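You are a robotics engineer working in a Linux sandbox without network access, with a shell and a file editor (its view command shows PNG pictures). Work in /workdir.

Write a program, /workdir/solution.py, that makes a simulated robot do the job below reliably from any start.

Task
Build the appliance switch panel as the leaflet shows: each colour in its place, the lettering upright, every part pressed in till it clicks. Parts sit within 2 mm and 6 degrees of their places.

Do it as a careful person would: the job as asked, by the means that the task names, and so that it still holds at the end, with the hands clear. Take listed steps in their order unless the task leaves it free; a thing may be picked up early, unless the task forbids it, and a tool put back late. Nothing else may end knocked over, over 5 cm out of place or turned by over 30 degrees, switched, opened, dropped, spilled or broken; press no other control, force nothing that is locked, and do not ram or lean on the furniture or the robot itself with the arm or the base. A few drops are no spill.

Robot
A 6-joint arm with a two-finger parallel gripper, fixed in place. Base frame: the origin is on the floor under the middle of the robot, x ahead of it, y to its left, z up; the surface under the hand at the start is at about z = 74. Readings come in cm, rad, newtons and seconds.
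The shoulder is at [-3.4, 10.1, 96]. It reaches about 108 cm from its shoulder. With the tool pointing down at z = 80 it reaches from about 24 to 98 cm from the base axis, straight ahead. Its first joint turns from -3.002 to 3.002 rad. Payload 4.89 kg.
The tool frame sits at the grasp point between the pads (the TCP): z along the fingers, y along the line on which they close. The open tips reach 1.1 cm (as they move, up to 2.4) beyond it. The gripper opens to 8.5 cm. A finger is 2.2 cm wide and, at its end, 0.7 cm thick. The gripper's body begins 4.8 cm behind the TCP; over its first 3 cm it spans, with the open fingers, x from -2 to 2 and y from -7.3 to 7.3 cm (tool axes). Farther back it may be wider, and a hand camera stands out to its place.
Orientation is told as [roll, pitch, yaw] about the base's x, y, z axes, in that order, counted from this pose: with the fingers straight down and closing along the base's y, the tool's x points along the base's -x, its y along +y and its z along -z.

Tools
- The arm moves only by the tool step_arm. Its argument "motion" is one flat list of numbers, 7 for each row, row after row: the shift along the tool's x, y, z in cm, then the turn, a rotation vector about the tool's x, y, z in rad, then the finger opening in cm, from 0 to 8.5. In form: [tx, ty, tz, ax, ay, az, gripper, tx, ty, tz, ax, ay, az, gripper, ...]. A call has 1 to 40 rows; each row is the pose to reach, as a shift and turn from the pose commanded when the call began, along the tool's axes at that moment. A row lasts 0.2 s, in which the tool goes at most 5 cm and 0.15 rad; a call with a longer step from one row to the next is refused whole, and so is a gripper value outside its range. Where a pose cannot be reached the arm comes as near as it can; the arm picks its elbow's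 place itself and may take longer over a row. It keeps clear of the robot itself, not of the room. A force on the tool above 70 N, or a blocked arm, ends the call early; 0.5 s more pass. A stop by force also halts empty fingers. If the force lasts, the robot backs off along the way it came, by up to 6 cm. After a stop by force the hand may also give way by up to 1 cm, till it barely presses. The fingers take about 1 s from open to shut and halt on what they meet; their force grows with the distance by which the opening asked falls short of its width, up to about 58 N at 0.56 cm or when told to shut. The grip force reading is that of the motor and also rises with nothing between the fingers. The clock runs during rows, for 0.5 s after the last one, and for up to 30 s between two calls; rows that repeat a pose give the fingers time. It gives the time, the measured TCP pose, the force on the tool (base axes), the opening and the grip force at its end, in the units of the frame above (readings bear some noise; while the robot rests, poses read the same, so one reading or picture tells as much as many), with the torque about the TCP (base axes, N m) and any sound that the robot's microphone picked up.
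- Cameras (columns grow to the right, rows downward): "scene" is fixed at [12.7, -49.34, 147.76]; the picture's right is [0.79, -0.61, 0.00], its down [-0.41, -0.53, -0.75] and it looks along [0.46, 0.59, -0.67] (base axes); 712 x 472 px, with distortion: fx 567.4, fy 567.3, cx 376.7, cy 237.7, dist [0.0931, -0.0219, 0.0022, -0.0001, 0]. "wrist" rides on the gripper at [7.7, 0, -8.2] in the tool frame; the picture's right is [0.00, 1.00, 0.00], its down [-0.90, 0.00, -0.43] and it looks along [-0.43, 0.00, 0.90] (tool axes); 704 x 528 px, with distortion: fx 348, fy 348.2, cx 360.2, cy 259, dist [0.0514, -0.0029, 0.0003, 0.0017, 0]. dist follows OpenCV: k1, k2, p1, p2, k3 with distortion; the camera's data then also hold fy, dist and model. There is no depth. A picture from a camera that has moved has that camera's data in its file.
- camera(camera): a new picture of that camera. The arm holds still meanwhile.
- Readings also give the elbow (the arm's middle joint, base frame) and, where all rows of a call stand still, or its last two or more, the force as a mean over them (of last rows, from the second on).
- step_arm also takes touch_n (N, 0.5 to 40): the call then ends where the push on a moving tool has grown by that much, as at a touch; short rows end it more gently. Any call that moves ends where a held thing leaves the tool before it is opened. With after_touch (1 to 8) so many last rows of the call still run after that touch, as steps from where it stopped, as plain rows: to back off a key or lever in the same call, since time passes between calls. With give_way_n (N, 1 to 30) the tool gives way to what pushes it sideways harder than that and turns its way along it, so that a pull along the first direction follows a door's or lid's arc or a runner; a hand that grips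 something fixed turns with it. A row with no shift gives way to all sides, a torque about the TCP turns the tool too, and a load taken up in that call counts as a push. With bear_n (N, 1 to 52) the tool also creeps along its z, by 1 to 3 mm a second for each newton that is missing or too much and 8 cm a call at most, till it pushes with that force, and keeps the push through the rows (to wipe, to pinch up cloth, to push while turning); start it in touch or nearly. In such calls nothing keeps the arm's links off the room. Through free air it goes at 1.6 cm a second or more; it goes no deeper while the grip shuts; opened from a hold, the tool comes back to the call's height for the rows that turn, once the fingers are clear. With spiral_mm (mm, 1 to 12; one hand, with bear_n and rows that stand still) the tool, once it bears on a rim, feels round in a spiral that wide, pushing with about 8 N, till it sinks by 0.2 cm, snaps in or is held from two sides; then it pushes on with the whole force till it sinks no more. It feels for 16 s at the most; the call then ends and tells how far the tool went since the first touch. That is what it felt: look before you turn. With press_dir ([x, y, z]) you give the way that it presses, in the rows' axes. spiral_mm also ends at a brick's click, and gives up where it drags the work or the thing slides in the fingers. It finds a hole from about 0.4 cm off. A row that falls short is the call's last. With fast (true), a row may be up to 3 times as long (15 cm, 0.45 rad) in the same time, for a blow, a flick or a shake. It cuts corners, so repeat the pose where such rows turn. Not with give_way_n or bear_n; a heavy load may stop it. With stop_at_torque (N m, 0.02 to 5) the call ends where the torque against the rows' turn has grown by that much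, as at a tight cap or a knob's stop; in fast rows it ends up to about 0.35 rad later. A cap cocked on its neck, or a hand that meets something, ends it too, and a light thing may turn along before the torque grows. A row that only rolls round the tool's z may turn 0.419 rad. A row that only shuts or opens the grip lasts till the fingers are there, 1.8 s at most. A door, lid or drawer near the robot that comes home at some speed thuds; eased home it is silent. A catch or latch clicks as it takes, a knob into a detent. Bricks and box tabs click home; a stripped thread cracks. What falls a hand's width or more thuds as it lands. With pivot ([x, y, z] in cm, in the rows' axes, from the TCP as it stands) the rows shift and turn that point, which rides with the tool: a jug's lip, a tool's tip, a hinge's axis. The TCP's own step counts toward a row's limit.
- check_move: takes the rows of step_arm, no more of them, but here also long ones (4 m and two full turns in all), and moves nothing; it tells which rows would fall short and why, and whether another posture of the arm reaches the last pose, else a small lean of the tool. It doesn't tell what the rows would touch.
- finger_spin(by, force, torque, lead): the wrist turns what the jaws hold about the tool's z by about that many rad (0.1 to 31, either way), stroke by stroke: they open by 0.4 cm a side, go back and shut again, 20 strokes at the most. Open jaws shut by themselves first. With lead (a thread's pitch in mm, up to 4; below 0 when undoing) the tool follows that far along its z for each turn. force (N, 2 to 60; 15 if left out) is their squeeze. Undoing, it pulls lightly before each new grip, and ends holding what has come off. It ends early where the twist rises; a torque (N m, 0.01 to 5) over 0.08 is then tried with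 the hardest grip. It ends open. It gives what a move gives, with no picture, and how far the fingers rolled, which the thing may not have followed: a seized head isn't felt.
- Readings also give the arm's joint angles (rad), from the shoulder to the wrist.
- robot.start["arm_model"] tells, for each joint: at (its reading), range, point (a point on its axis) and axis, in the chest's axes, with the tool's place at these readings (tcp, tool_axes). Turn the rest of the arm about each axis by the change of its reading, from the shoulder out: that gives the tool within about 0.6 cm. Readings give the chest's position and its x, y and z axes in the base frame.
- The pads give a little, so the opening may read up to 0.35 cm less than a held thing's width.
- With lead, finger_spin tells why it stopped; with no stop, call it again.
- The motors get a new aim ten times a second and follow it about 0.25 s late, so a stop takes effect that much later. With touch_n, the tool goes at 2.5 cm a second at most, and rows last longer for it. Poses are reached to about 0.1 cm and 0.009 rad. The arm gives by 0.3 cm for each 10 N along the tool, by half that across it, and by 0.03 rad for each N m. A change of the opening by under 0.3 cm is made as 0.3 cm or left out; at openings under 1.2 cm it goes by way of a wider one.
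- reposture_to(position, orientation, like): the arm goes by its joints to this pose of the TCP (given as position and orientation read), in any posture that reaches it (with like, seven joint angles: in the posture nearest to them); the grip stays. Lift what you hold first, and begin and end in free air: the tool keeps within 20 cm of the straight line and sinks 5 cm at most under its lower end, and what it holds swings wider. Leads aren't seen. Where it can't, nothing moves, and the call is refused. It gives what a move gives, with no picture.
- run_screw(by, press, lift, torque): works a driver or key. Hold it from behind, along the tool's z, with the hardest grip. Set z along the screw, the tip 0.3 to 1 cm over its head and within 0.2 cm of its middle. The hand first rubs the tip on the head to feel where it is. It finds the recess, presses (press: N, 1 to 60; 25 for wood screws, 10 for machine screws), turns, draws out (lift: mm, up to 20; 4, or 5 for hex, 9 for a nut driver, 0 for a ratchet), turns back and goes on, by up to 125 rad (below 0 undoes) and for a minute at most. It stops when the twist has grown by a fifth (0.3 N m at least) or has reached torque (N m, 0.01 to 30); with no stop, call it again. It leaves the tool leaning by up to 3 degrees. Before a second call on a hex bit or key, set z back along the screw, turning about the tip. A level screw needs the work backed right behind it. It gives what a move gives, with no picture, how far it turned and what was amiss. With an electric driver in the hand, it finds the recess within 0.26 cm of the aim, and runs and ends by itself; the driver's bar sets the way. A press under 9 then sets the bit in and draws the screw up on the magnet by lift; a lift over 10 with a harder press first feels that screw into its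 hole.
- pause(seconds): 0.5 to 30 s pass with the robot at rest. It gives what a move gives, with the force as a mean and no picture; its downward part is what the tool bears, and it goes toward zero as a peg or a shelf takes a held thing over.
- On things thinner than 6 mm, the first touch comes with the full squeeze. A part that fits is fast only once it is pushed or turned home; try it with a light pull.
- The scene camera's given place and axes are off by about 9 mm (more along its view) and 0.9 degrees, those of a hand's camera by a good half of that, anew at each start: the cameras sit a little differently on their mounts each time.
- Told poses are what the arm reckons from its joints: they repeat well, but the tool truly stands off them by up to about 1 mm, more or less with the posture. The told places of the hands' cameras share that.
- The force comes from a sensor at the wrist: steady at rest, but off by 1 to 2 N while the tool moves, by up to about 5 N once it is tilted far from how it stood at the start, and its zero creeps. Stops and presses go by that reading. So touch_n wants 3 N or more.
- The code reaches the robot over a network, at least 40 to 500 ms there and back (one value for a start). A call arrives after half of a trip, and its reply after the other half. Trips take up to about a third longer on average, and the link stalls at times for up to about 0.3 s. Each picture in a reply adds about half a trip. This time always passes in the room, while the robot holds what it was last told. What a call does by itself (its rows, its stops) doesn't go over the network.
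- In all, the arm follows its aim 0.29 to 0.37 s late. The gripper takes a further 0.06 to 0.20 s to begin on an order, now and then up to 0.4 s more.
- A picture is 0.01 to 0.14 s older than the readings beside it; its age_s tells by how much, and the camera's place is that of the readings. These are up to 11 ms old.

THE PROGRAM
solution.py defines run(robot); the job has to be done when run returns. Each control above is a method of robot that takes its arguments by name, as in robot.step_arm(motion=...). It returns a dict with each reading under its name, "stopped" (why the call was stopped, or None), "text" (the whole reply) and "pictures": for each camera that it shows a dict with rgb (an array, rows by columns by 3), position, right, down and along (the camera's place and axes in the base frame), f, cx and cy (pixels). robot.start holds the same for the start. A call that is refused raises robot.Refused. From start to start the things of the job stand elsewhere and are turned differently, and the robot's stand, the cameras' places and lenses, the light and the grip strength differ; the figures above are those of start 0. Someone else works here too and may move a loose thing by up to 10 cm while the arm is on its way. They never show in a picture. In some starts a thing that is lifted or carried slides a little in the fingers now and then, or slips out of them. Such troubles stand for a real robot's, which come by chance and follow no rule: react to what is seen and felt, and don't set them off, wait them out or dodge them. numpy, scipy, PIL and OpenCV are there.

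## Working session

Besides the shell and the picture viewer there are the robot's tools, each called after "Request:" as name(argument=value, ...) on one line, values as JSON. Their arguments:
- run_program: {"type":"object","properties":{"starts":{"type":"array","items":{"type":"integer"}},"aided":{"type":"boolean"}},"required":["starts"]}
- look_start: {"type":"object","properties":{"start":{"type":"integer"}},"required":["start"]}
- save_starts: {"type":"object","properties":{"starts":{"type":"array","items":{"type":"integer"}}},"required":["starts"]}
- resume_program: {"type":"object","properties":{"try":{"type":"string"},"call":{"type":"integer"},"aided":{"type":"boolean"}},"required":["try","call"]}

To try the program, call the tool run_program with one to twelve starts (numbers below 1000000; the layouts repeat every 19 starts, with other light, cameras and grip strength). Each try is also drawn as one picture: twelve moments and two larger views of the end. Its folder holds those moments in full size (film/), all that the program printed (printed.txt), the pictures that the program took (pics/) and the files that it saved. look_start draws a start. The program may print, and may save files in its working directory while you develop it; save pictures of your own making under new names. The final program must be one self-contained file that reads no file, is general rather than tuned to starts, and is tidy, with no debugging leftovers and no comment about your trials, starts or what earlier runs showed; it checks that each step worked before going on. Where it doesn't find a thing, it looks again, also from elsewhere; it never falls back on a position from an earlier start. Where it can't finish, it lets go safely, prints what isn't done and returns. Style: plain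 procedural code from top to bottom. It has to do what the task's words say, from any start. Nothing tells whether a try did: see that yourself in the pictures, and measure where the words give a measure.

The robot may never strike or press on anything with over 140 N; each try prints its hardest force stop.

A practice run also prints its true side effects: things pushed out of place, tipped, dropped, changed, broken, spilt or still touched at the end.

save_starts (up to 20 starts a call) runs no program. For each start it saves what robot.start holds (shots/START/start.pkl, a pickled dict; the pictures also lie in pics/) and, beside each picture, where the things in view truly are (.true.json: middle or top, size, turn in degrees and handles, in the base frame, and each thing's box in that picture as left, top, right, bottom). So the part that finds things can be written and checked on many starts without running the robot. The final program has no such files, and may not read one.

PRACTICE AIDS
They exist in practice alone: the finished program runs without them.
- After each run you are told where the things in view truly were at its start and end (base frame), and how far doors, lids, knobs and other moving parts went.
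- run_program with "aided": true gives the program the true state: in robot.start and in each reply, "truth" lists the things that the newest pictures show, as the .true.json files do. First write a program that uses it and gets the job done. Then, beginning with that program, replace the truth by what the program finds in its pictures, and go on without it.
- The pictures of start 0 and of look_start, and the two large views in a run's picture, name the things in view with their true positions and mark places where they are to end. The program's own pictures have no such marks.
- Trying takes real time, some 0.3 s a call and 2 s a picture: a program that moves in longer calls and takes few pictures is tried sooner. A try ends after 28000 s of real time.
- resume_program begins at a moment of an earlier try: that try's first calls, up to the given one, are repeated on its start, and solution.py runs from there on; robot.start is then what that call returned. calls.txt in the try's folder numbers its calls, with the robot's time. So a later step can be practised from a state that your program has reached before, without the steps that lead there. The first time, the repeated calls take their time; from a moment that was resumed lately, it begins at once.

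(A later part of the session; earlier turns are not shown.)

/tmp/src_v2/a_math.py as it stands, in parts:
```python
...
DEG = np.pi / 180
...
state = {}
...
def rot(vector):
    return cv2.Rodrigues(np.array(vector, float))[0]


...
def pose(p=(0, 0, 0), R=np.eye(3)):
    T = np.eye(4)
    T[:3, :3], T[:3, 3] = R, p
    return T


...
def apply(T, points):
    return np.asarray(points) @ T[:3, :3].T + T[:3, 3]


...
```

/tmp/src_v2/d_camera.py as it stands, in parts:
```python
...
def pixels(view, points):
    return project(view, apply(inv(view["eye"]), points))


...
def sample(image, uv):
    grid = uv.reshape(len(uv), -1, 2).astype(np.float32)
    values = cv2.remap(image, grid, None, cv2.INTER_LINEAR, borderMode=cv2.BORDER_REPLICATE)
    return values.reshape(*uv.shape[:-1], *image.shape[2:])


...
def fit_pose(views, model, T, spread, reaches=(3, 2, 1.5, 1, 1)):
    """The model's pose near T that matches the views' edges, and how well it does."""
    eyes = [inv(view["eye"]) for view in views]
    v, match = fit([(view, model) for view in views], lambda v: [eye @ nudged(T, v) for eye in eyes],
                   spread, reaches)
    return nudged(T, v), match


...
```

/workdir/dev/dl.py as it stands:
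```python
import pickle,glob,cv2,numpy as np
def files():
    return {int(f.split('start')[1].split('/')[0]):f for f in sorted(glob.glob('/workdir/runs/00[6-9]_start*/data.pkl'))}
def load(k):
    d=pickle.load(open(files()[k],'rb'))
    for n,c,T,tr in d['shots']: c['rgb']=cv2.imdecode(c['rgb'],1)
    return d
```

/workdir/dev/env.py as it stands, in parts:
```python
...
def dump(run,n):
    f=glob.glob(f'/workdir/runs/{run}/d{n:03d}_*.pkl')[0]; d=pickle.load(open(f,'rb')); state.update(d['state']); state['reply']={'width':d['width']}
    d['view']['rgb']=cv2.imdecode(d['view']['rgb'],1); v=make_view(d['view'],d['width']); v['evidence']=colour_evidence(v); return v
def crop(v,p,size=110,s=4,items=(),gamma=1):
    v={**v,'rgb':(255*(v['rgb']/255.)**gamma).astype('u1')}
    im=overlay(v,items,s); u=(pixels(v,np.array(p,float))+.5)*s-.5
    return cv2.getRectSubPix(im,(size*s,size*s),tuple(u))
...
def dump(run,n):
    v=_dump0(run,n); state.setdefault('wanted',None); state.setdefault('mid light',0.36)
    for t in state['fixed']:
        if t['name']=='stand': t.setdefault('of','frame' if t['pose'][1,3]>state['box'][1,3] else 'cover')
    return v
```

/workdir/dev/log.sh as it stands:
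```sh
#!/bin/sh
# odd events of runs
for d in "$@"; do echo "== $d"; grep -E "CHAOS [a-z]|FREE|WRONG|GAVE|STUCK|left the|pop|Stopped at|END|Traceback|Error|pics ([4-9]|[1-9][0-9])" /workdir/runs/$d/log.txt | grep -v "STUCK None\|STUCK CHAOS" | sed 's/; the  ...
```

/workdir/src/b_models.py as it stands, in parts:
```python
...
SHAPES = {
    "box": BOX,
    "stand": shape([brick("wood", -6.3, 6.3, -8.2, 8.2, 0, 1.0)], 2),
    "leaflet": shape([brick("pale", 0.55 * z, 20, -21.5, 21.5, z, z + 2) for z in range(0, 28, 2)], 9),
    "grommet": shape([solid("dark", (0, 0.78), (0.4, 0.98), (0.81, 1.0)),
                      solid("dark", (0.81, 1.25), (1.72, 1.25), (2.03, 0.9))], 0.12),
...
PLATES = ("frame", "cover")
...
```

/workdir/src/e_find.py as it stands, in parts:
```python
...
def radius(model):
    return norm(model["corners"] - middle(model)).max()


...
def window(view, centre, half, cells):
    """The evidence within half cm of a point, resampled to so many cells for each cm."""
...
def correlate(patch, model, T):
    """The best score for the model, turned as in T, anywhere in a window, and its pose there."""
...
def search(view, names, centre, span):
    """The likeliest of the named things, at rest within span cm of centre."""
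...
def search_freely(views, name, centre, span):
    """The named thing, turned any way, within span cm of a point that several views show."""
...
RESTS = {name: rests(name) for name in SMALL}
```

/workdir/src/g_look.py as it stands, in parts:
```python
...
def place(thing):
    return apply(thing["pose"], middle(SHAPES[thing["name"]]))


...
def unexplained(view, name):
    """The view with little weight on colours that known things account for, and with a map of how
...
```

```bash
cd /workdir; W=170 dev/log.sh 020_start4 020_start5 020_start6 020_start7 020_start9 020_start12 | awk '{k=$3" "$4; c[k]++; if (/^==/) delete c; if (c[k]<=4 || /CHAOS|GAVE|END|==/) print}'
```

```text
== 020_start4
[108 p20] CHAOS grommet [ 4.05 9.6 11.2 ]
[115 p22] locate grommet [15.52 12.16 -0. ] tilt 0 match 0.64 pics 2 WRONG [-0.2 -0. -0. ] 180
[124 p22] STUCK the fingers did not close on it ['fit_part', 'fetch', 'pick']
[129 p23] locate grommet [15.46 12.25 -0. ] tilt 0 match 0.59 pics 1 WRONG [-0.2 0.1 -0. ] 180
[138 p23] STUCK the fingers did not close on it ['fit_part', 'fetch', 'pick']
[143 p24] locate grommet [15.49 12.21 -0. ] tilt 0 match 0.54 pics 1 WRONG [-0.3 0. -0. ] 180
[151 p24] STUCK the fingers did not close on it ['fit_part', 'fetch', 'pick']
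[156 p25] locate grommet [15.44 12.32 -0. ] tilt 0 match 0.61 pics 1 WRONG [-0.2 0. -0. ] 180
[164 p25] STUCK the fingers did not close on it ['fit_part', 'fetch', 'pick']
[205 p28] GAVE UP grommet the fingers did not close on it
[228 p30] CHAOS earth block [2.99 2.84 7.01]
[253 p35] FREE earth block at [3. 2.8 2.6] tilt 175 match 0.71 ('err', ([-0.08, -0.03, 0.31]), 0)
[253 p35] locate earth block [3.03 2.76 3.34] tilt 175 match 0.71 pics 5 WRONG [-0.1 -0. 0.3] 0
[514 p52] CHAOS hob [-2.82 -7.03 12.47]
[538 p57] FREE hob at [ -8.8 -12. 1.7] tilt 60 match 0.78 ('err', ([-0.1 , 0. , -0.04]), 60)
[538 p57] locate hob [ -8.61 -11.79 1.85] tilt 60 match 0.78 pics 5 
[808 p73] CHAOS dimmer [ -1.8 -15.76 12.04]
[1071 p92] CHAOS cover [ 6.97 -10.4 11.82]
[1119 p97] locate knob [12.65 8.77 0. ] tilt 0 match 0.97 pics 1 WRONG [30.6 9.5 -0. ] 0
[1140 p99] move snap, pop None F [-8.1, -0.3, 27.8] w 2.04 [-3.01 3.79 9.67]
[1176 p101] CHAOS knob [-8.08 0.59 12.9 ]
[1267 p109] END calls 502 real 1011 cpu 64 None
== 020_start5
[115 p20] CHAOS grommet [ 1.44 4.36 11.19]
[142 p26] FREE grommet at [ 5.3 -5.1 4.8] tilt 101 match 0.36 ('err', ([ 7.39, -7.54, 3.15]), 0)
[157 p29] FREE grommet at [4.1 9.4 2.3] tilt 2 match 0.77 ('err', ([ 0.02, -0.03, 0.07]), 0)
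[157 p29] locate grommet [4.09 9.37 1.25] tilt 2 match 0.77 pics 9 
[203 p33] CHAOS earth block [-0.81 3.88 10.94]
[227 p38] FREE earth block at [-5.4 -0.5 2.3] tilt 0 match 0.89 ('err', ([ 0.08, -0.02, 0.13]), 0)
[227 p38] locate earth block [-5.38 -0.51 1.62] tilt 0 match 0.89 pics 5 
[227 p38] STUCK the fingers cannot get at it ['fetch', 'make_room']
[254 p43] FREE earth block at [-5.4 -0.5 2.3] tilt 2 match 0.92 ('err', ([ 0.08, -0.03, 0.06]), 0)
[254 p43] locate earth block [-5.38 -0.53 1.55] tilt 2 match 0.92 pics 5 
[254 p43] STUCK the fingers cannot get at it ['fetch', 'make_room']
[280 p48] FREE earth block at [-5.4 -0.5 2.3] tilt 0 match 0.91 ('err', ([ 0.07, -0.02, 0.12]), 0)
[280 p48] locate earth block [-5.38 -0.5 1.61] tilt 0 match 0.91 pics 5 
[280 p48] STUCK the fingers cannot get at it ['fetch', 'make_room']
[306 p53] FREE earth block at [-5.4 -0.5 2.3] tilt 0 match 0.87 ('err', ([ 0.07, -0.01, 0.15]), 0)
[306 p53] locate earth block [-5.39 -0.5 1.65] tilt 0 match 0.87 pics 5 
[306 p53] STUCK the fingers cannot get at it ['fetch', 'make_room']
[385 p68] GAVE UP earth block the fingers cannot get at it
[463 p74] CHAOS frame [-0.53 15.07 9.7 ]
[485 p79] FREE frame at [-0.2 20.4 1.3] tilt 7 match 0.81 ('err', ([ 0.08, -0.08, 0.06]), 6)
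[485 p79] locate frame [-0.18 20.48 0.85] tilt 7 match 0.81 pics 5 
[533 p83] FREE frame at [-0.2 20.4 1.2] tilt 7 match 0.81 ('err', ([ 0.08, -0.08, 0.05]), 6)
[533 p83] locate frame [-0.18 20.49 0.84] tilt 7 match 0.81 pics 4 
[584 p87] FREE frame at [-0.2 20.4 1.2] tilt 7 match 0.83 ('err', ([ 0.08, -0.08, 0.05]), 6)
[584 p87] locate frame [-0.18 20.48 0.84] tilt 7 match 0.83 pics 4 
[636 p91] FREE frame at [-0.2 20.5 1.2] tilt 7 match 0.82 ('err', ([ 0.06, -0.06, 0.04]), 6)
[636 p91] locate frame [-0.2 20.5 0.84] tilt 7 match 0.82 pics 4 
[832 p103] STUCK it could not be set upright ['fetch']
[1206 p131] STUCK it could not be set upright ['fetch']
[1589 p159] STUCK it could not be set upright ['fetch']
[1966 p187] STUCK it could not be set upright ['fetch']
[3113 p271] GAVE UP frame it could not be set upright
[3119 p271] END calls 743 real 2794 cpu 1013 None
== 020_start6
[86 p17] CHAOS grommet [ 1.81 9.33 11.2 ]
[195 p28] CHAOS earth block [10.44 0.4 11.05]
[718 p63] CHAOS fan [-2.46 -0.77 12.89]
[741 p68] FREE fan at [-4.9 0.3 4.6] tilt 87 match 0.31 ('err', ([-1.91, 4.11, -1.99]), 41)
[757 p71] FREE fan at [-3.7 0.1 5.2] tilt 164 match 0.40 ('err', ([-0.72, 3.89, -1.4 ]), 41)
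[773 p74] FREE fan at [-4.8 -0.2 4.3] tilt 90 match 0.30 ('err', ([-1.82, 3.61, -2.34]), 41)
[805 p83] FREE fan at [ 28.7 -13. 1.6] tilt 88 match 0.63 ('err', ([31.75, -9.22, -5.01]), 41)
[805 p83] locate fan [ 28.75 -12.96 1.62] tilt 88 match 0.63 pics 20 WRONG [31.8 -9.2 -5. ] 41
[805 p83] STUCK the fingers cannot get at it ['fetch', 'make_room']
[857 p95] locate fan [ 24.96 -12.32 0.16] tilt 132 match 0.66 pics 12 WRONG [28. -8.6 -6.5] 41
[857 p95] STUCK the fingers cannot get at it ['fetch', 'make_room']
[875 p99] locate fan [ 24.69 -12.77 1.42] tilt 88 match 0.62 pics 4 WRONG [27.7 -9. -5.2] 41
[875 p99] STUCK the fingers cannot get at it ['fetch', 'make_room']
[936 p112] locate fan [ 24.73 -12.78 1.44] tilt 87 match 0.59 pics 13 WRONG [27.7 -9.1 -5.2] 41
[936 p112] STUCK the fingers cannot get at it ['fetch', 'make_room']
[1034 p138] GAVE UP fan the fingers cannot get at it
[1064 p145] locate microwave [-21.37 -12.41 1.21] tilt 87 match 0.84 pics 7 
[1118 p150] STUCK it does not go into its seat ['insert']
[1159 p155] STUCK it does not go into its seat ['insert']
[1198 p160] STUCK it does not go into its seat ['insert']
[1238 p165] STUCK it does not go into its seat ['insert']
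[1397 p185] GAVE UP microwave it does not go into its seat
[1412 p185] END calls 536 real 1160 cpu 106 None
== 020_start7
[89 p17] CHAOS grommet [-2.07 2.31 7.14]
[115 p22] FREE grommet at [-2.2 1.8 2.6] tilt 98 match 0.48 ('err', ([-0.17, -0.07, 0.08]), 133)
[132 p25] FREE grommet at [-2. 1.9 2.5] tilt 134 match 0.76 ('err', ([ 0.01, -0. , -0.08]), 133)
[132 p25] locate grommet [-1.99 2.6 3.16] tilt 134 match 0.76 pics 8 
[160 p26] locate grommet [-24.6 22.51 -0. ] tilt 0 match 0.63 pics 1 WRONG [-0.1 -0.1 -0. ] 180
[168 p26] STUCK the fingers did not close on it ['fit_part', 'fetch', 'pick']
[174 p27] locate grommet [-24.58 22.51 -0. ] tilt 0 match 0.69 pics 1 WRONG [-0.1 -0.1 -0. ] 180
[183 p27] STUCK the fingers did not close on it ['fit_part', 'fetch', 'pick']
[190 p28] locate grommet [-24.68 22.45 -0. ] tilt 0 match 0.61 pics 1 WRONG [-0.1 -0. -0. ] 180
[198 p28] STUCK the fingers did not close on it ['fit_part', 'fetch', 'pick']
[213 p29] STUCK the fingers did not close on it ['fit_part', 'fetch', 'pick']
[258 p32] GAVE UP grommet the fingers did not close on it
[377 p40] GAVE UP grommet the fingers did not close on it
[384 p40] END calls 129 real 300 cpu 28 None
== 020_start9
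[80 p16] STUCK the fingers did not close on it ['fit_part', 'fetch', 'pick']
[103 p19] CHAOS grommet [ 5.58 8.52 11.26]
[189 p27] CHAOS grommet [-2.01 -2.42 7.21]
[214 p32] FREE grommet at [ 3.5 -2.7 2.4] tilt 21 match 0.77 ('err', ([ 0.18, -0.08, -0.54]), 164)
[214 p32] locate grommet [ 3.89 -2.77 1.42] tilt 21 match 0.77 pics 5 WRONG [ 0.2 -0.1 -0.5] 164
[242 p33] locate grommet [ -0.22 -20.88 -0. ] tilt 0 match 0.73 pics 1 WRONG [-0.1 -0. 0. ] 180
[288 p37] STUCK it slipped out of the fingers ['insert', 'check_hold']
[303 p38] locate grommet [-18.08 -27.22 -0. ] tilt 0 match 0.71 pics 1 WRONG [-0. 0. 0.] 180
[311 p38] STUCK the fingers did not close on it ['fit_part', 'fetch', 'pick']
[317 p39] locate grommet [-18.15 -27.24 -0. ] tilt 0 match 0.74 pics 1 WRONG [-0.1 0. 0. ] 180
[325 p39] STUCK the fingers did not close on it ['fit_part', 'fetch', 'pick']
[339 p40] STUCK the fingers did not close on it ['fit_part', 'fetch', 'pick']
[382 p43] GAVE UP grommet the fingers did not close on it
[404 p45] CHAOS earth block [ 1.55 5.37 11.08]
[428 p50] FREE earth block at [ 3.3 -3.4 2.7] tilt 178 match 0.87 ('err', ([ 0.02, -0.03, 0.05]), 180)
[428 p50] locate earth block [ 3.27 -3.37 3.36] tilt 178 match 0.87 pics 5 
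[480 p55] FREE earth block at [ -0.3 -21. 2. ] tilt 90 match 0.95 ('err', ([-0.01, -0.08, 0.01]), 90)
[480 p55] locate earth block [ -0.96 -21.15 2.02] tilt 90 match 0.95 pics 5 
[551 p60] CHAOS neutral block [ 4.51 4.64 11.07]
[887 p81] CHAOS fridge [ 2.37 -4.5 12.71]
[911 p86] FREE fridge at [-3.3 3.7 5.5] tilt 159 match 0.51 ('err', ([12.75, 24.99, 3.5 ]), 79)
[927 p89] FREE fridge at [ 2.9 -1.5 4.5] tilt 128 match 0.37 ('err', ([18.96, 19.79, 2.54]), 79)
[944 p92] FREE fridge at [ 4.8 -2.1 4.2] tilt 75 match 0.43 ('err', ([20.86, 19.2 , 2.15]), 79)
[980 p101] locate fridge [-15.74 -21.22 2.07] tilt 80 match 0.83 pics 20 
[1377 p126] CHAOS cover [ 11.42 -16.91 11.81]
[1400 p131] FREE cover at [ 14.8 -21.2 1.2] tilt 4 match 0.91 ('err', ([ 0.06, -0.07, -0.11]), 4)
[1400 p131] locate cover [ 14.82 -21.2 0.8 ] tilt 4 match 0.91 pics 5 
[1416 p132] move None stopped in row 2: the held thing left the tool F [0.5, 1.1, -1.3] w 0.0 [ 14.76 -21.78 7.42]
[1416 p132] STUCK stopped in row 2: the held thing left the tool ['fit_part', 'fetch', 'pick', 'rise', 'go']
[1433 p134] move None stopped in row 2: the held thing left the tool F [0.7, 0.5, -0.9] w 0.0 [ 14.78 -21.88 7.83]
[1433 p134] STUCK stopped in row 2: the held thing left the tool ['fit_part', 'fetch', 'pick', 'rise', 'go']
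[1454 p138] FREE cover at [ 14.7 -21.1 1.2] tilt 4 match 0.93 ('err', ([ 0.06, -0.01, -0.06]), 4)
[1454 p138] locate cover [ 14.72 -21.04 0.84] tilt 4 match 0.93 pics 4 
[1498 p141] locate knob [-10.89 19.31 0. ] tilt 0 match 0.97 pics 1 WRONG [-11.9 -26. -0. ] 0
[1615 p151] END calls 566 real 1311 cpu 91 None
== 020_start12
[80 p17] CHAOS grommet [ 2.25 1.56 11.12]
[104 p22] FREE grommet at [ 5.3 -0.8 2.1] tilt 10 match 0.77 ('err', ([-0.14, 0.06, -0.51]), 180)
[104 p22] locate grommet [ 5.16 -0.63 1.06] tilt 10 match 0.77 pics 5 WRONG [-0.1 0.1 -0.5] 180
[134 p23] locate grommet [-11.97 -38.99 -0. ] tilt 0 match 0.76 pics 1 WRONG [-0.2 0.1 -0.1] 180
[143 p23] STUCK the fingers did not close on it ['fit_part', 'fetch', 'pick']
[148 p24] locate grommet [-11.96 -38.98 -0. ] tilt 0 match 0.73 pics 1 WRONG [-0.2 0.1 -0.1] 180
[156 p24] STUCK the fingers did not close on it ['fit_part', 'fetch', 'pick']
[162 p25] locate grommet [-11.99 -38.98 -0. ] tilt 0 match 0.76 pics 1 WRONG [-0.2 0.1 -0.1] 180
[170 p25] STUCK the fingers did not close on it ['fit_part', 'fetch', 'pick']
[183 p26] STUCK the fingers did not close on it ['fit_part', 'fetch', 'pick']
[224 p29] GAVE UP grommet the fingers did not close on it
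[332 p37] GAVE UP grommet the fingers did not close on it
[338 p37] END calls 126 real 289 cpu 37 None
```

```bash
cd /workdir; grep -h -B2 -A1 "move None None" runs/016_*/log.txt runs/019_*/log.txt runs/020_*/log.txt | cut -c1-170 | head -90; grep -h " pick grommet" runs/020_start{2,4,7,9,12}/log.txt | cut -c1-100 | head -40
```

```text
[910 p80]   panel [-0.02  0.03  0.01] lean [ 0.   0.  90.3]
[912 p80]    touch [ 0.04 -0.02  1.02  0.4  -0.   -0.19] F [1.2, -0.1, 1.2]
[930 p80]     move None None F [-0.8, 3.2, 8.1] w 1.93 [-2.74  3.73 10.62]
[932 p81]   held [-0.  0. -0.  0.  0.  0.] match 1.00 (14, 41) [(array([-41.9 , -16.71,   8.97]), 72.0, 0)]
[932 p81]   panel [ 0.01 -0.01  0.02] lean [-0.  -0.  90.2]
[935 p81]    touch [ 0.03 -0.02  1.01  0.12 -0.11  0.  ] F [0.8, -0.4, 1.3]
[952 p81]     move None None F [3.7, 0.3, 7.5] w 1.93 [-3.04  3.45 10.64]
[953 p81]  STUCK it does not go into its seat ['run', 'fit_part', 'insert']
--
[985 p85]   panel [-0.01  0.01 -0.02] lean [ 0.   0.  90.3]
[988 p85]    touch [-0.02  0.02  1.06  0.27  0.12  0.04] F [1.2, 0.3, 1.3]
[1005 p85]     move None None F [1.5, 2.3, 7.2] w 1.93 [-3.06  3.33 10.65]
[1008 p86]   held [-0.01 -0.    0.   -0.    0.01  0.  ] match 0.97 (32, 41) [(array([-41.78, -16.62,   9.04]), 72.0, 0)]
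[1008 p86]   panel [-0.01  0.04  0.  ] lean [ 0.   0.  90.3]
[1010 p86]    touch [ 0.    0.05  0.99  0.21 -0.18 -0.02] F [0.5, -0.3, 1.3]
[1028 p86]     move None None F [2.2, 0.6, 7.9] w 1.93 [-3.12  3.4  10.66]
[1028 p86]  STUCK it does not go into its seat ['run', 'fit_part', 'insert']
--
[1061 p90]   panel [0.01 0.02 0.01] lean [ 0.   0.  90.2]
[1063 p90]    touch [ 0.01 -0.    1.03  0.09  0.23  0.17] F [0.5, 0.1, 1.5]
[1080 p90]     move None None F [3.2, 2.0, 9.5] w 2.08 [-2.95  3.4  10.59]
[1083 p91]   held [-0. -0.  0. -0.  0.  0.] match 0.91 (35, 47) [(array([-41.71, -16.92,   9.01]), 72.0, 0)]
[1083 p91]   panel [0.   0.04 0.01] lean [ 0.  -0.  90.2]
[1086 p91]    touch [ 0.01 -0.02  0.98  0.08  0.23  0.16] F [1.3, 0.0, 2.4]
[1103 p91]     move None None F [-1.8, 2.1, 8.1] w 2.08 [-2.78  3.67 10.58]
[1104 p91]  STUCK it does not go into its seat ['run', 'fit_part', 'insert']
--
[1136 p95]   panel [0.   0.02 0.  ] lean [ 0.   0.  90.2]
[1138 p95]    touch [ 0.02  0.06  1.03 -0.12 -0.01 -0.03] F [1.3, 0.3, 1.4]
[1155 p95]     move None None F [-0.9, 3.2, 9.1] w 2.08 [-2.8   3.8  10.63]
[1158 p96]   held [-0.01 -0.    0.   -0.   -0.   -0.  ] match 0.97 (37, 47) [(array([-41.79, -16.92,   8.74]), 72.0, 0)]
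[1158 p96]   panel [-0.01  0.04  0.01] lean [-0.  -0.  90.2]
[1160 p96]    touch [ 0.03 -0.01  1.01 -0.28  0.    0.17] F [1.0, -0.3, 1.7]
[1178 p96]     move None None F [-1.3, 2.4, 8.7] w 2.08 [-2.82  3.78 10.61]
[1179 p96]  STUCK it does not go into its seat ['run', 'fit_part', 'insert']
--
[1211 p100]   panel [ 0.    0.04 -0.01] lean [ 0.   0.  90.2]
[1214 p100]    touch [ 0.05 -0.05  1.03 -0.02 -0.12  0.07] F [1.0, 0.0, 1.6]
[1231 p100]     move None None F [2.5, 0.6, 8.2] w 2.04 [-3.01  3.42 10.63]
[1234 p101]   held [-0.01 -0.    0.    0.    0.    0.  ] match 0.97 (35, 46) [(array([-41.85, -16.58,   9.03]), 72.0, 0)]
[1234 p101]   panel [-0.01  0.01  0.01] lean [ 0.   0.  90.3]
[1236 p101]    touch [ 0.04  0.05  1.01  0.03 -0.12  0.21] F [0.8, -0.3, 1.5]
[1254 p101]     move None None F [-0.6, 2.5, 8.7] w 2.04 [-2.79  3.85 10.64]
[1254 p101]  STUCK it does not go into its seat ['run', 'fit_part', 'insert']
--
[1286 p105]   panel [0.   0.03 0.  ] lean [ 0.   0.  90.2]
[1289 p105]    touch [-0.05 -0.02  1.04 -0.02 -0.12  0.36] F [0.9, -0.1, 1.7]
[1306 p105]     move None None F [3.0, 0.7, 7.6] w 1.93 [-3.08  3.37 10.6 ]
[1308 p106]   held [-0.01 -0.    0.   -0.    0.01  0.  ] match 0.93 (31, 41) [(array([-42.02, -16.51,   8.69]), 72.0, 0)]
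[1308 p106]   panel [-0.03  0.01 -0.01] lean [ 0.   0.  90.3]
[1311 p106]    touch [ 0.02 -0.02  1.05 -0.21  0.22  0.15] F [0.7, -0.1, 1.4]
[1328 p106]     move None None F [3.0, 1.7, 6.8] w 1.93 [-3.01  3.33 10.58]
[1330 p106]  STUCK it does not go into its seat ['run', 'fit_part', 'insert']
--
[1361 p110]   panel [-0.01  0.03  0.  ] lean [ 0.   0.  90.3]
[1364 p110]    touch [ 0.05 -0.02  1.01  0.51 -0.12  0.33] F [0.6, -0.1, 1.4]
[1381 p110]     move None None F [-0.3, 2.6, 8.7] w 1.93 [-2.77  3.67 10.62]
[1383 p111]   held [-0.    0.    0.   -0.    0.01  0.  ] match 0.93 (31, 41) [(array([-41.87, -16.7 ,   8.94]), 72.0, 0)]
[1383 p111]   panel [ 0.    0.02 -0.01] lean [ 0.   0.  90.2]
[1386 p111]    touch [-0.04 -0.01  1.01  0.1   0.28 -0.27] F [0.7, 0.1, 1.5]
[1403 p111]     move None None F [3.4, 1.6, 6.0] w 1.93 [-3.13  3.27 10.62]
[1404 p111]  STUCK it does not go into its seat ['run', 'fit_part', 'insert']
--
[222 p31]   push [((0.47),[0.0,-0.5,0.4]),((0.45),8.3),((0.45),14.7),((0.44),21.6),((0.31),27.3),((-0.01),27.5),((-0.0),1.0)] NOCLICK [0.07 0.04] [-0.3, -0.7, 1.0]
[233 p31]    touch [-0.01 -0.01  0.61  0.28  0.    0.08] F [-0.2, -0.5, 0.9]
[239 p31]     move None None F [1.3, -1.4, 4.6] w 0.0 [ 0.1  -0.02  7.99]
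[246 p31]   push [((0.36),[1.3,-1.4,4.6]),((0.36),11.0),((0.35),17.3),((0.33),26.0),((0.32),32.4),((0.24),38.7),((0.26),4.4)] click [ 0.13 -0.21] [1.4, -1.5, 4.4]
--
[1141 p97]   panel [0.01 0.01 0.  ] lean [-0.1  0.  90.4]
[1144 p97]    touch [-0.04  0.01  1.03  0.19 -0.04 -0.2 ] F [-0.6, 0.4, 1.0]
[1162 p97]     move None None F [1.8, 2.6, 8.9] w 1.95 [-3.12  0.95 10.6 ]
[1165 p98]   held [-0. -0.  0. -0. -0.  0.] match 0.80 (32, 43) [(array([-2.57, -0.04,  2.2 ]), 54.0, 0)]
[1165 p98]   panel [ 0.01  0.01 -0.01] lean [-0.1  0.  90.4]
[1169 p98]    touch [0.03 0.05 1.03 0.31 0.13 0.02] F [-0.8, 0.4, 1.1]
[1187 p98]     move None None F [-1.9, 3.8, 8.1] w 1.95 [-2.76  1.3  10.61]
[1188 p98]  STUCK it does not go into its seat ['run', 'fit_part', 'insert']
--
[1227 p102]   panel [ 0.04  0.01 -0.01] lean [-0.1  0.  90.4]
[1231 p102]    touch [-0.03  0.02  1.04  0.22 -0.33  0.21] F [-0.9, 0.3, 1.0]
[1248 p102]     move None None F [-2.0, 3.6, 7.3] w 2.08 [-2.83  1.25 10.62]
[1252 p103]   held [-0.01 -0.    0.   -0.   -0.01  0.  ] match 0.73 (44, 47) [(array([-2.61, -0.01,  2.21]), 54.0, 0)]
[1252 p103]   panel [0.   0.   0.01] lean [-0.1  0.  90.4]
[1255 p103]    touch [-0.   -0.02  1.01  0.4   0.07 -0.1 ] F [-0.6, 0.1, 1.0]
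[1273 p103]     move None None F [2.7, 2.3, 9.0] w 2.08 [-3.1   0.92 10.62]
[1274 p103]  STUCK it does not go into its seat ['run', 'fit_part', 'insert']
--
[1313 p107]   panel [0.02 0.03 0.  ] lean [-0.1  0.1 90.4]
[1317 p107]    touch [ 0.04  0.03  1.03 -0.21 -0.23 -0.19] F [-0.4, 0.4, 1.3]
[1334 p107]     move None None F [-2.7, 3.3, 8.0] w 2.08 [-2.74  1.33 10.63]
[1338 p108]   held [-0.   -0.    0.   -0.   -0.02  0.  ] match 0.75 (43, 47) [(array([-2.65, -0.03,  2.2 ]), 54.0, 0)]
[77 p17]  pick grommet [-0. -0.  7.] w 2.48/2.50 open 3.9 False
[107 p20]  pick grommet [-0.  0. 21.] w 2.44/2.50 open 3.9 False
[163 p28]  pick grommet [ 0. -0. 61.] w 2.48/2.50 open 3.9 True
[186 p29]  pick grommet [ -0.  -0. -26.] w 1.96/2.50 open 3.9 False
[200 p30]  pick grommet [ -0.  -0. -19.] w 2.20/2.50 open 3.9 False
[214 p31]  pick grommet [  0.  -0. -13.] w 2.20/2.50 open 3.9 False
[227 p32]  pick grommet [ -0.  -0. -13.] w 2.20/2.50 open 3.9 False
[242 p34]  pick grommet [ -0.  -0. -13.] w 2.44/2.50 open 3.9 False
[302 p38]  pick grommet [ -0.  -0. -12.] w 1.96/2.50 open 3.9 False
[318 p39]  pick grommet [ 13.  41. -17.] w 2.48/2.50 open 3.9 True
[342 p41]  pick grommet [  0.  -0. -28.] w 2.52/2.50 open 3.9 False
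[474 p52]  pick grommet [  0.  -0. -40.] w 2.60/2.50 open 3.9 True
[78 p17]  pick grommet [-0. -0. 73.] w 2.48/2.50 open 3.9 False
[104 p20]  pick grommet [-0.  0. 13.] w 2.44/2.50 open 3.9 False
[124 p22]  pick grommet [ 0. -0. 21.] w 2.18/2.50 open 3.9 False
[138 p23]  pick grommet [ 0. -0. 21.] w 2.15/2.50 open 3.9 False
[151 p24]  pick grommet [ 0. -0. 21.] w 2.18/2.50 open 3.9 False
[164 p25]  pick grommet [ 0. -0. 21.] w 2.15/2.50 open 3.9 False
[178 p26]  pick grommet [ 0. -0. 28.] w 2.18/2.50 open 3.9 False
[192 p27]  pick grommet [ 0. -0. 28.] w 1.92/2.50 open 3.9 False
[205 p28]  pick grommet [ 0. -0. 28.] w 2.15/2.50 open 3.9 False
[84 p17]  pick grommet [-0.  0. -7.] w 2.40/2.50 open 3.9 False
[145 p25]  pick grommet [-0. -0. 89.] w 2.43/2.50 open 3.9 True
[168 p26]  pick grommet [ 0. -0. 27.] w 1.97/2.50 open 3.9 False
[183 p27]  pick grommet [ 0. -0. 30.] w 1.97/2.50 open 3.9 False
[198 p28]  pick grommet [ 0. -0. 30.] w 1.97/2.50 open 3.9 False
[213 p29]  pick grommet [ 0. -0. 30.] w 1.97/2.50 open 3.9 False
[228 p30]  pick grommet [ 0. -0. 30.] w 1.97/2.50 open 3.9 False
[243 p31]  pick grommet [ 0. -0. 30.] w 1.97/2.50 open 3.9 False
[258 p32]  pick grommet [ 0. -0. 30.] w 1.97/2.50 open 3.9 False
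[272 p33]  pick grommet [ 0. -0. 30.] w 1.97/2.50 open 3.9 False
[287 p34]  pick grommet [ 0. -0. 30.] w 1.97/2.50 open 3.9 False
[303 p35]  pick grommet [ 0. -0. 30.] w 1.97/2.50 open 3.9 False
[318 p36]  pick grommet [ 0. -0. 30.] w 1.97/2.50 open 3.9 False
[333 p37]  pick grommet [ 0. -0. 30.] w 1.97/2.50 open 3.9 False
[347 p38]  pick grommet [ 0. -0. 30.] w 1.97/2.50 open 3.9 False
[362 p39]  pick grommet [ 0. -0. 30.] w 1.97/2.50 open 3.9 False
[377 p40]  pick grommet [ 0. -0. 30.] w 1.97/2.50 open 3.9 False
[80 p16]  pick grommet [ -0.  -0. -39.] w 0.00/2.50 open 3.9 False
[99 p19]  pick grommet [-0. -0. 21.] w 2.45/2.50 open 3.9 Falsegrep: runs/016_*/log.txt: No such file or directory
```

```bash
cd /workdir; cat > dev/t9.py <<'E'
exec(open('/workdir/dev/env.py').read())
import re
ims=[]
for run,n,rel in [('020_start2',29,(-18.23,-26.94)),('020_start4',22,(15.5,12.2)),('020_start7',26,(-24.6,22.5)),('020_start9',33,(-.22,-20.88)),('020_start12',23,(-11.97,-39)),('020_start6',16,None),('020_start5',19,None),('020_start1',19,None)]:
    try: v=dump(run,n)
    except Exception as e: print(run,n,e); continue
    if rel is None:
        m=re.search(r'p(\d+)\]  locate grommet \[(.*?)\]',open(f'runs/{run}/log.txt').read()); v=dump(run,int(m[1])); rel=list(map(float,m[2].split()))[:2]
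    p=state['box'][:3,3]+[*rel,1]
    row=[crop(v,p,70,4,gamma=.6)]
    for k in (0,3):
        rest=RESTS['grommet'][k][0]; model=SHAPES['grommet']; size=radius(model)
        patch=window(v,p,size+1,30/size); s,T=correlate(patch,model,pose([*p[:2],state['box'][2,3]])@rest)
        T,m=fit_pose([v],model,T,[0.3,0.3,0.01,0.02,0.02,0.1]); print(run,k,'score %.1f match %.2f'%(s,m))
        row.append(crop(v,p,70,4,[(model,T)],gamma=.6))
    ims.append(np.vstack(row))
cv2.imwrite('/tmp/g.png',np.hstack(ims))
E
python dev/t9.py
```

```text
020_start2 0 score 17.4 match 0.50
020_start2 3 score 17.8 match 0.82
020_start4 0 score 17.9 match 0.79
020_start4 3 score 18.4 match 0.74
020_start7 0 score 18.5 match 0.58
020_start7 3 score 18.9 match 0.82
020_start9 0 score 18.6 match 0.73
020_start9 3 score 18.9 match 0.80
020_start12 0 score 18.4 match 0.76
020_start12 3 score 18.8 match 0.88
020_start6 0 score 19.6 match 0.76
020_start6 3 score 19.3 match 0.58
020_start5 0 score 17.7 match 0.79
020_start5 3 score 17.5 match 0.54
020_start1 0 score 19.0 match 0.89
020_start1 3 score 19.2 match 0.65
```

View /tmp/g.png

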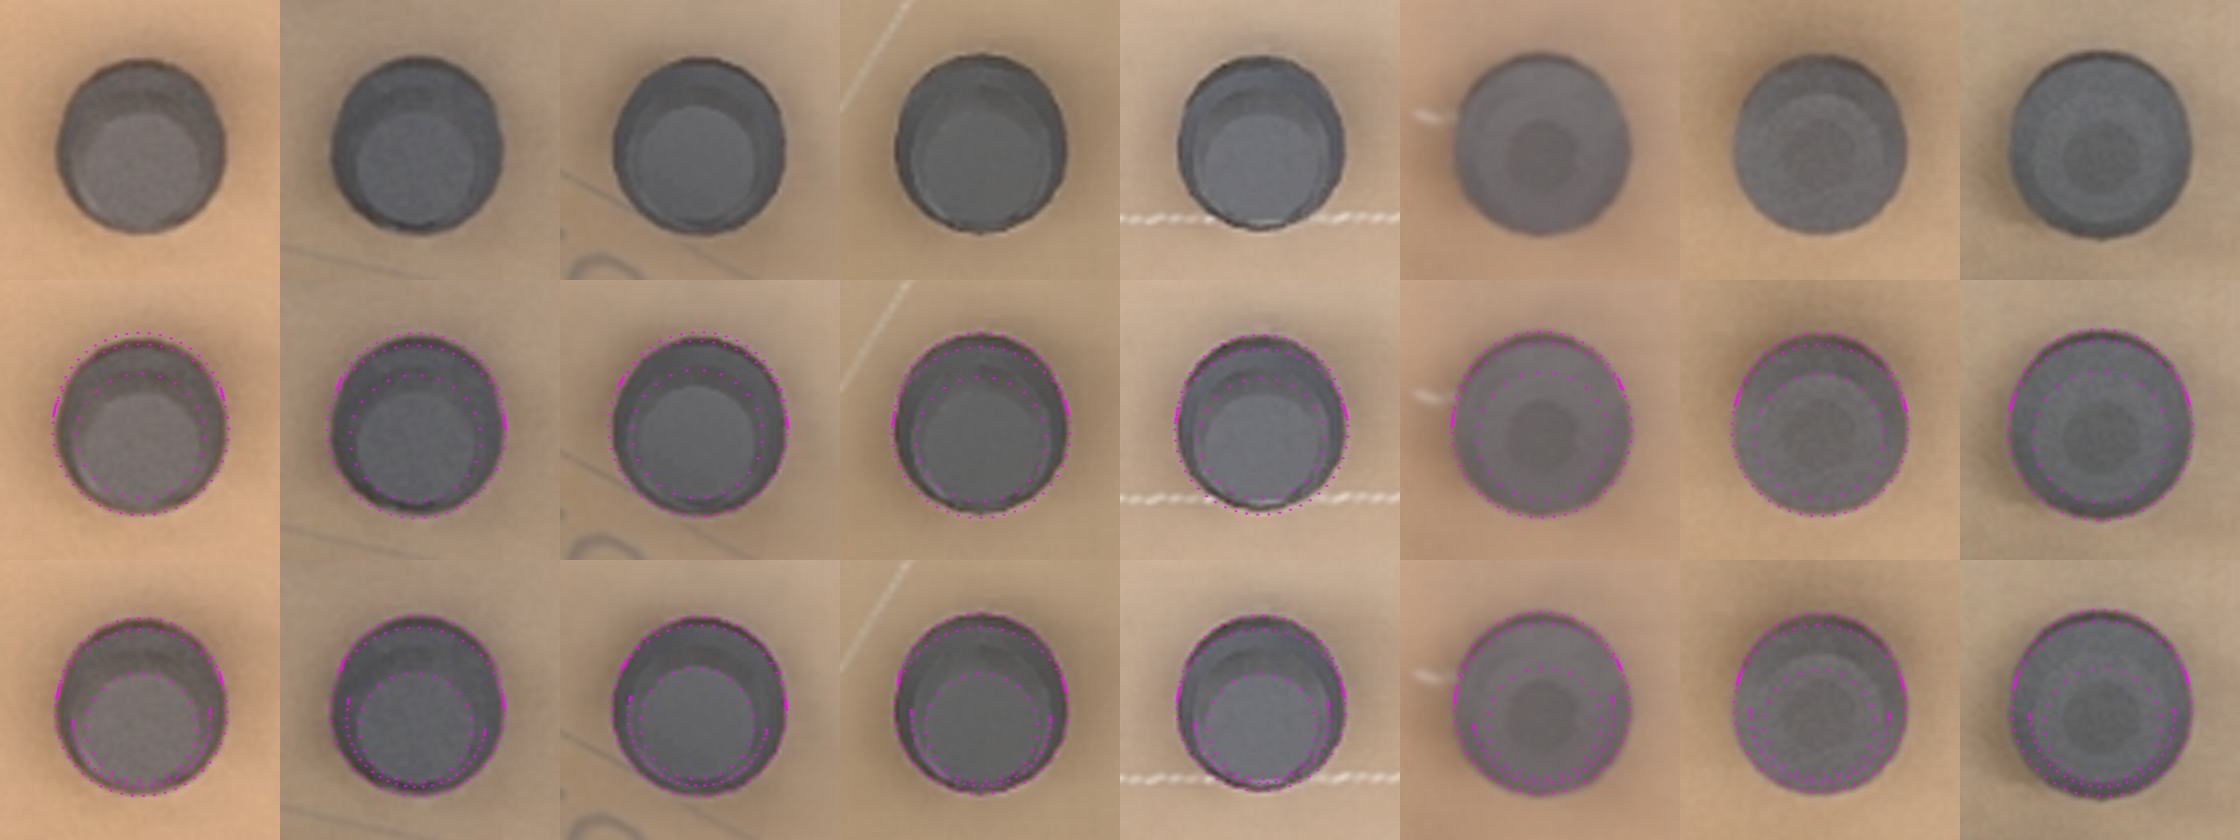

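```bash
cd /workdir; cat > dev/t10.py <<'E'
exec(open('/workdir/dev/env.py').read())
import re,os
for f in sorted(glob.glob('runs/0[12][09]_start*/log.txt')):
    run=f.split('/')[1]; out=[]
    for m in list(re.finditer(r'p(\d+)\]  locate grommet \[(.*?)\] tilt (\d+) (.*)',open(f).read()))[:5]:
        rel=np.array(list(map(float,m[2].split())))
        if int(m[3])>10 : continue
        try: v=dump(run,int(m[1]))
        except Exception as e: continue
        p=state['box'][:3,3]+rel; T=pose(p)
        ring=np.array([rot(Z*a)@X for a in np.arange(0,360,30)*DEG])
        L=[np.median(sample(v['evidence']['light'],pixels(v,apply(T,ring*s+2.03*Z)))) for s in (0.25,0.68)]
        out.append('%s%.3f'%('FLIP' if m[4].strip().endswith(('180','164')) else ('?' if 'WRONG' in m[4] else ''),L[0]-L[1]))
    print(run,*out)
E
python dev/t10.py; grep -c "move None None" runs/0{19,20}_*/log.txt | tr '\n' ' '; grep -h -B1 -A1 "move None None.* w 0.0" runs/0{19,20}_*/log.txt | cut -c1-200 | head -60
```

```text
019_start20
019_start21
019_start22
019_start23
019_start24
019_start25
019_start26
019_start27
019_start28
019_start29
019_start30
019_start31
020_start1 -0.143 -0.128 ?0.002 -0.140
020_start10 -0.129 -0.135
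020_start11 -0.128 -0.116 ?0.177
020_start12 -0.116 FLIP0.036 FLIP0.018 FLIP0.020 FLIP0.023
020_start2 -0.059 -0.079 FLIP0.036 FLIP0.022
020_start3 -0.110 -0.107 -0.075
020_start4 -0.129 -0.111 FLIP0.014 FLIP0.009 FLIP0.007
020_start5 -0.073 -0.127 -0.074
020_start6 -0.105 -0.061 -0.068
020_start7 -0.113 FLIP0.053 FLIP0.056 FLIP0.063
020_start8 -0.111 -0.133 -0.162
020_start9 -0.098 -0.127 -0.104 -0.099
runs/019_start20/log.txt:0 runs/019_start21/log.txt:14 runs/019_start22/log.txt:1 runs/019_start23/log.txt:0 runs/019_start24/log.txt:14 runs/019_start25/log.txt:0 runs/019_start26/log.txt:0 runs/019_start27/log.txt:0 runs/019_start28/log.txt:0 runs/019_start29/log.txt:0 runs/019_start30/log.txt:0 runs/019_start31/log.txt:0 runs/020_start1/log.txt:0 runs/020_start10/log.txt:0 runs/020_start11/log.txt:2 runs/020_start12/log.txt:0 runs/020_start2/log.txt:1 runs/020_start3/log.txt:0 runs/020_start4/log.txt:1 runs/020_start5/log.txt:0 runs/020_start6/log.txt:0 runs/020_start7/log.txt:0 runs/020_start8/log.txt:5 runs/020_start9/log.txt:1 [233 p31]    touch [-0.01 -0.01  0.61  0.28  0.    0.08] F [-0.2, -0.5, 0.9]
[239 p31]     move None None F [1.3, -1.4, 4.6] w 0.0 [ 0.1  -0.02  7.99]
[246 p31]   push [((0.36),[1.3,-1.4,4.6]),((0.36),11.0),((0.35),17.3),((0.33),26.0),((0.32),32.4),((0.24),38.7),((0.26),4.4)] click [ 0.13 -0.21] [1.4, -1.5, 4.4]
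--
[201 p32]    touch [-0.05  0.02  1.01 -0.   -0.05  0.3 ] F [0.1, -0.1, 0.8]
[207 p32]     move None None F [0.1, 0.1, 2.7] w 0.0 [-1.98 -2.4   5.79]
[214 p32]     move None stopped in row 31: the force on the tool passed its limit at 178 N (the readings are from after the stop); the commanded pose is now the measured one F [-0.8, 0.6, 1.6] w 0.0 [
--
[679 p75]    touch [ 0.03  0.    0.69  0.17 -0.17 -0.1 ] F [-0.4, 0.1, 1.1]
[685 p75]     move None None F [-1.4, -1.6, 3.8] w 0.0 [-0.03 -0.09  8.04]
[691 p75]   push [((0.41),[-1.4,-1.6,3.8]),((0.4),12.2),((0.39),18.9),((0.38),27.8),((0.28),32.6),((0.29),5.6)] click [-0.06 -0.08] [-2.4, -3.5, 5.6]
--
[366 p42]    touch [ 0.06 -0.03  0.98  0.12 -0.   -0.12] F [-0.2, 0.1, 0.8]
[372 p42]     move None None F [0.3, -0.6, 2.9] w 0.0 [-2.   -2.35  5.82]
[379 p42]     move None stopped in row 36: the force on the tool passed its limit at 358 N (the readings are from after the stop); the commanded pose is now the measured one F [-0.3, -0.5, 1.3] w 0.0 
--
[372 p44]    touch [ 0.06  0.02  0.64  0.   -0.23 -0.07] F [0.1, -0.1, -0.1]
[378 p44]     move None None F [0.0, -1.0, 3.8] w 0.0 [ 0.06 -0.07  8.04]
[382 p44]   push [((0.41),[0.0,-1.0,3.8]),((0.4),10.2),((0.38),19.4),((0.27),24.1),((0.28),4.1)] click [-0.01 -0.11] [0.2, -1.9, 4.1]
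--
[1798 p158]    touch [ 0.08 -0.    1.26 -0.   -0.   -0.04] F [-0.4, 1.8, 0.8]
[1804 p158]     move None None F [-0.6, 0.5, 3.8] w 0.0 [-3.13 -3.82 11.  ]
[1813 p158]     move None None F [0.0, 1.0, 3.3] w 0.0 [-3.03 -3.8  10.99]
[1814 p158]  STUCK it did not click ['run', 'fit_part']
--
[1893 p166]    touch [ 0.01  0.02  1.27 -0.   -0.   -0.33] F [-0.1, 1.5, 0.4]
[1899 p166]     move None None F [0.5, 1.5, 3.5] w 0.0 [-3.04 -3.85 11.01]
[1908 p166]     move None None F [1.2, 1.0, 3.3] w 0.0 [-3.13 -3.84 11.  ]
[1909 p166]  STUCK it did not click ['run', 'fit_part']
```

```bash
cd /workdir; cat > dev/t11.py <<'E'
exec(open('/workdir/dev/env.py').read())
import os
cases=[('020_start5',38,'earth block',(-5.4,-.5,2.3)),('020_start5',79,'frame',(-.2,20.4,1.3)),('020_start11',128,'cover',(5.1,-10.6,4.6)),('020_start2',57,'neutral block',(2.9,-2.8,2.4)),('020_start11',25,'grommet',(.4,3.7,2.7)),('020_start6',68,'fan',(-3,-3.8,6.6))]
C=[];ims=[]
for run,n,name,rel in cases:
    vs=[dump(run,k) for k in (n-2,n-1,n)]; vs=[unexplained(v,name) for v in vs]; p=state['box'][:3,3]+rel
    t=time.time(); part=search_freely(vs,name,p,1.5+.6*radius(SHAPES[name])); print(run,name,place(part)-state['box'][:3,3],part['pose'][2,:3],part['match'],time.time()-t)
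    C.append((run,n,part)); ims.append(np.vstack([cv2.resize(crop(v,p,330 if name in PLATES else 165,2,[(SHAPES[name],part['pose'])]),(330,330)) for v in vs[1:]]))
pickle.dump(C,open('/tmp/cases.pkl','wb')); cv2.imwrite('/tmp/g.png',np.hstack(ims))
E
python dev/t11.py
```

```text
020_start5 earth block [-5.381 -0.513  2.336] [-0.    -0.018  1.   ] 0.9026425591098748 2.320499897003174
020_start5 frame [-0.177 20.433  1.254] [-0.007  0.115  0.993] 0.811491935483871 6.163682222366333
020_start11 cover [  5.076 -10.619   4.558] [-0.059 -0.442  0.895] 0.8709036742800397 4.25838041305542
020_start2 neutral block [ 2.936 -2.813  2.386] [ 0.931 -0.014  0.365] 0.7966101694915254 2.3996875286102295
020_start11 grommet [0.513 3.758 2.429] [-0.09   0.537  0.839] 0.6424242424242425 1.6750123500823975
020_start6 fan [-4.938 -0.012  4.68 ] [-0.77  -0.634  0.072] 0.31534569983136596 2.0750246047973633
```

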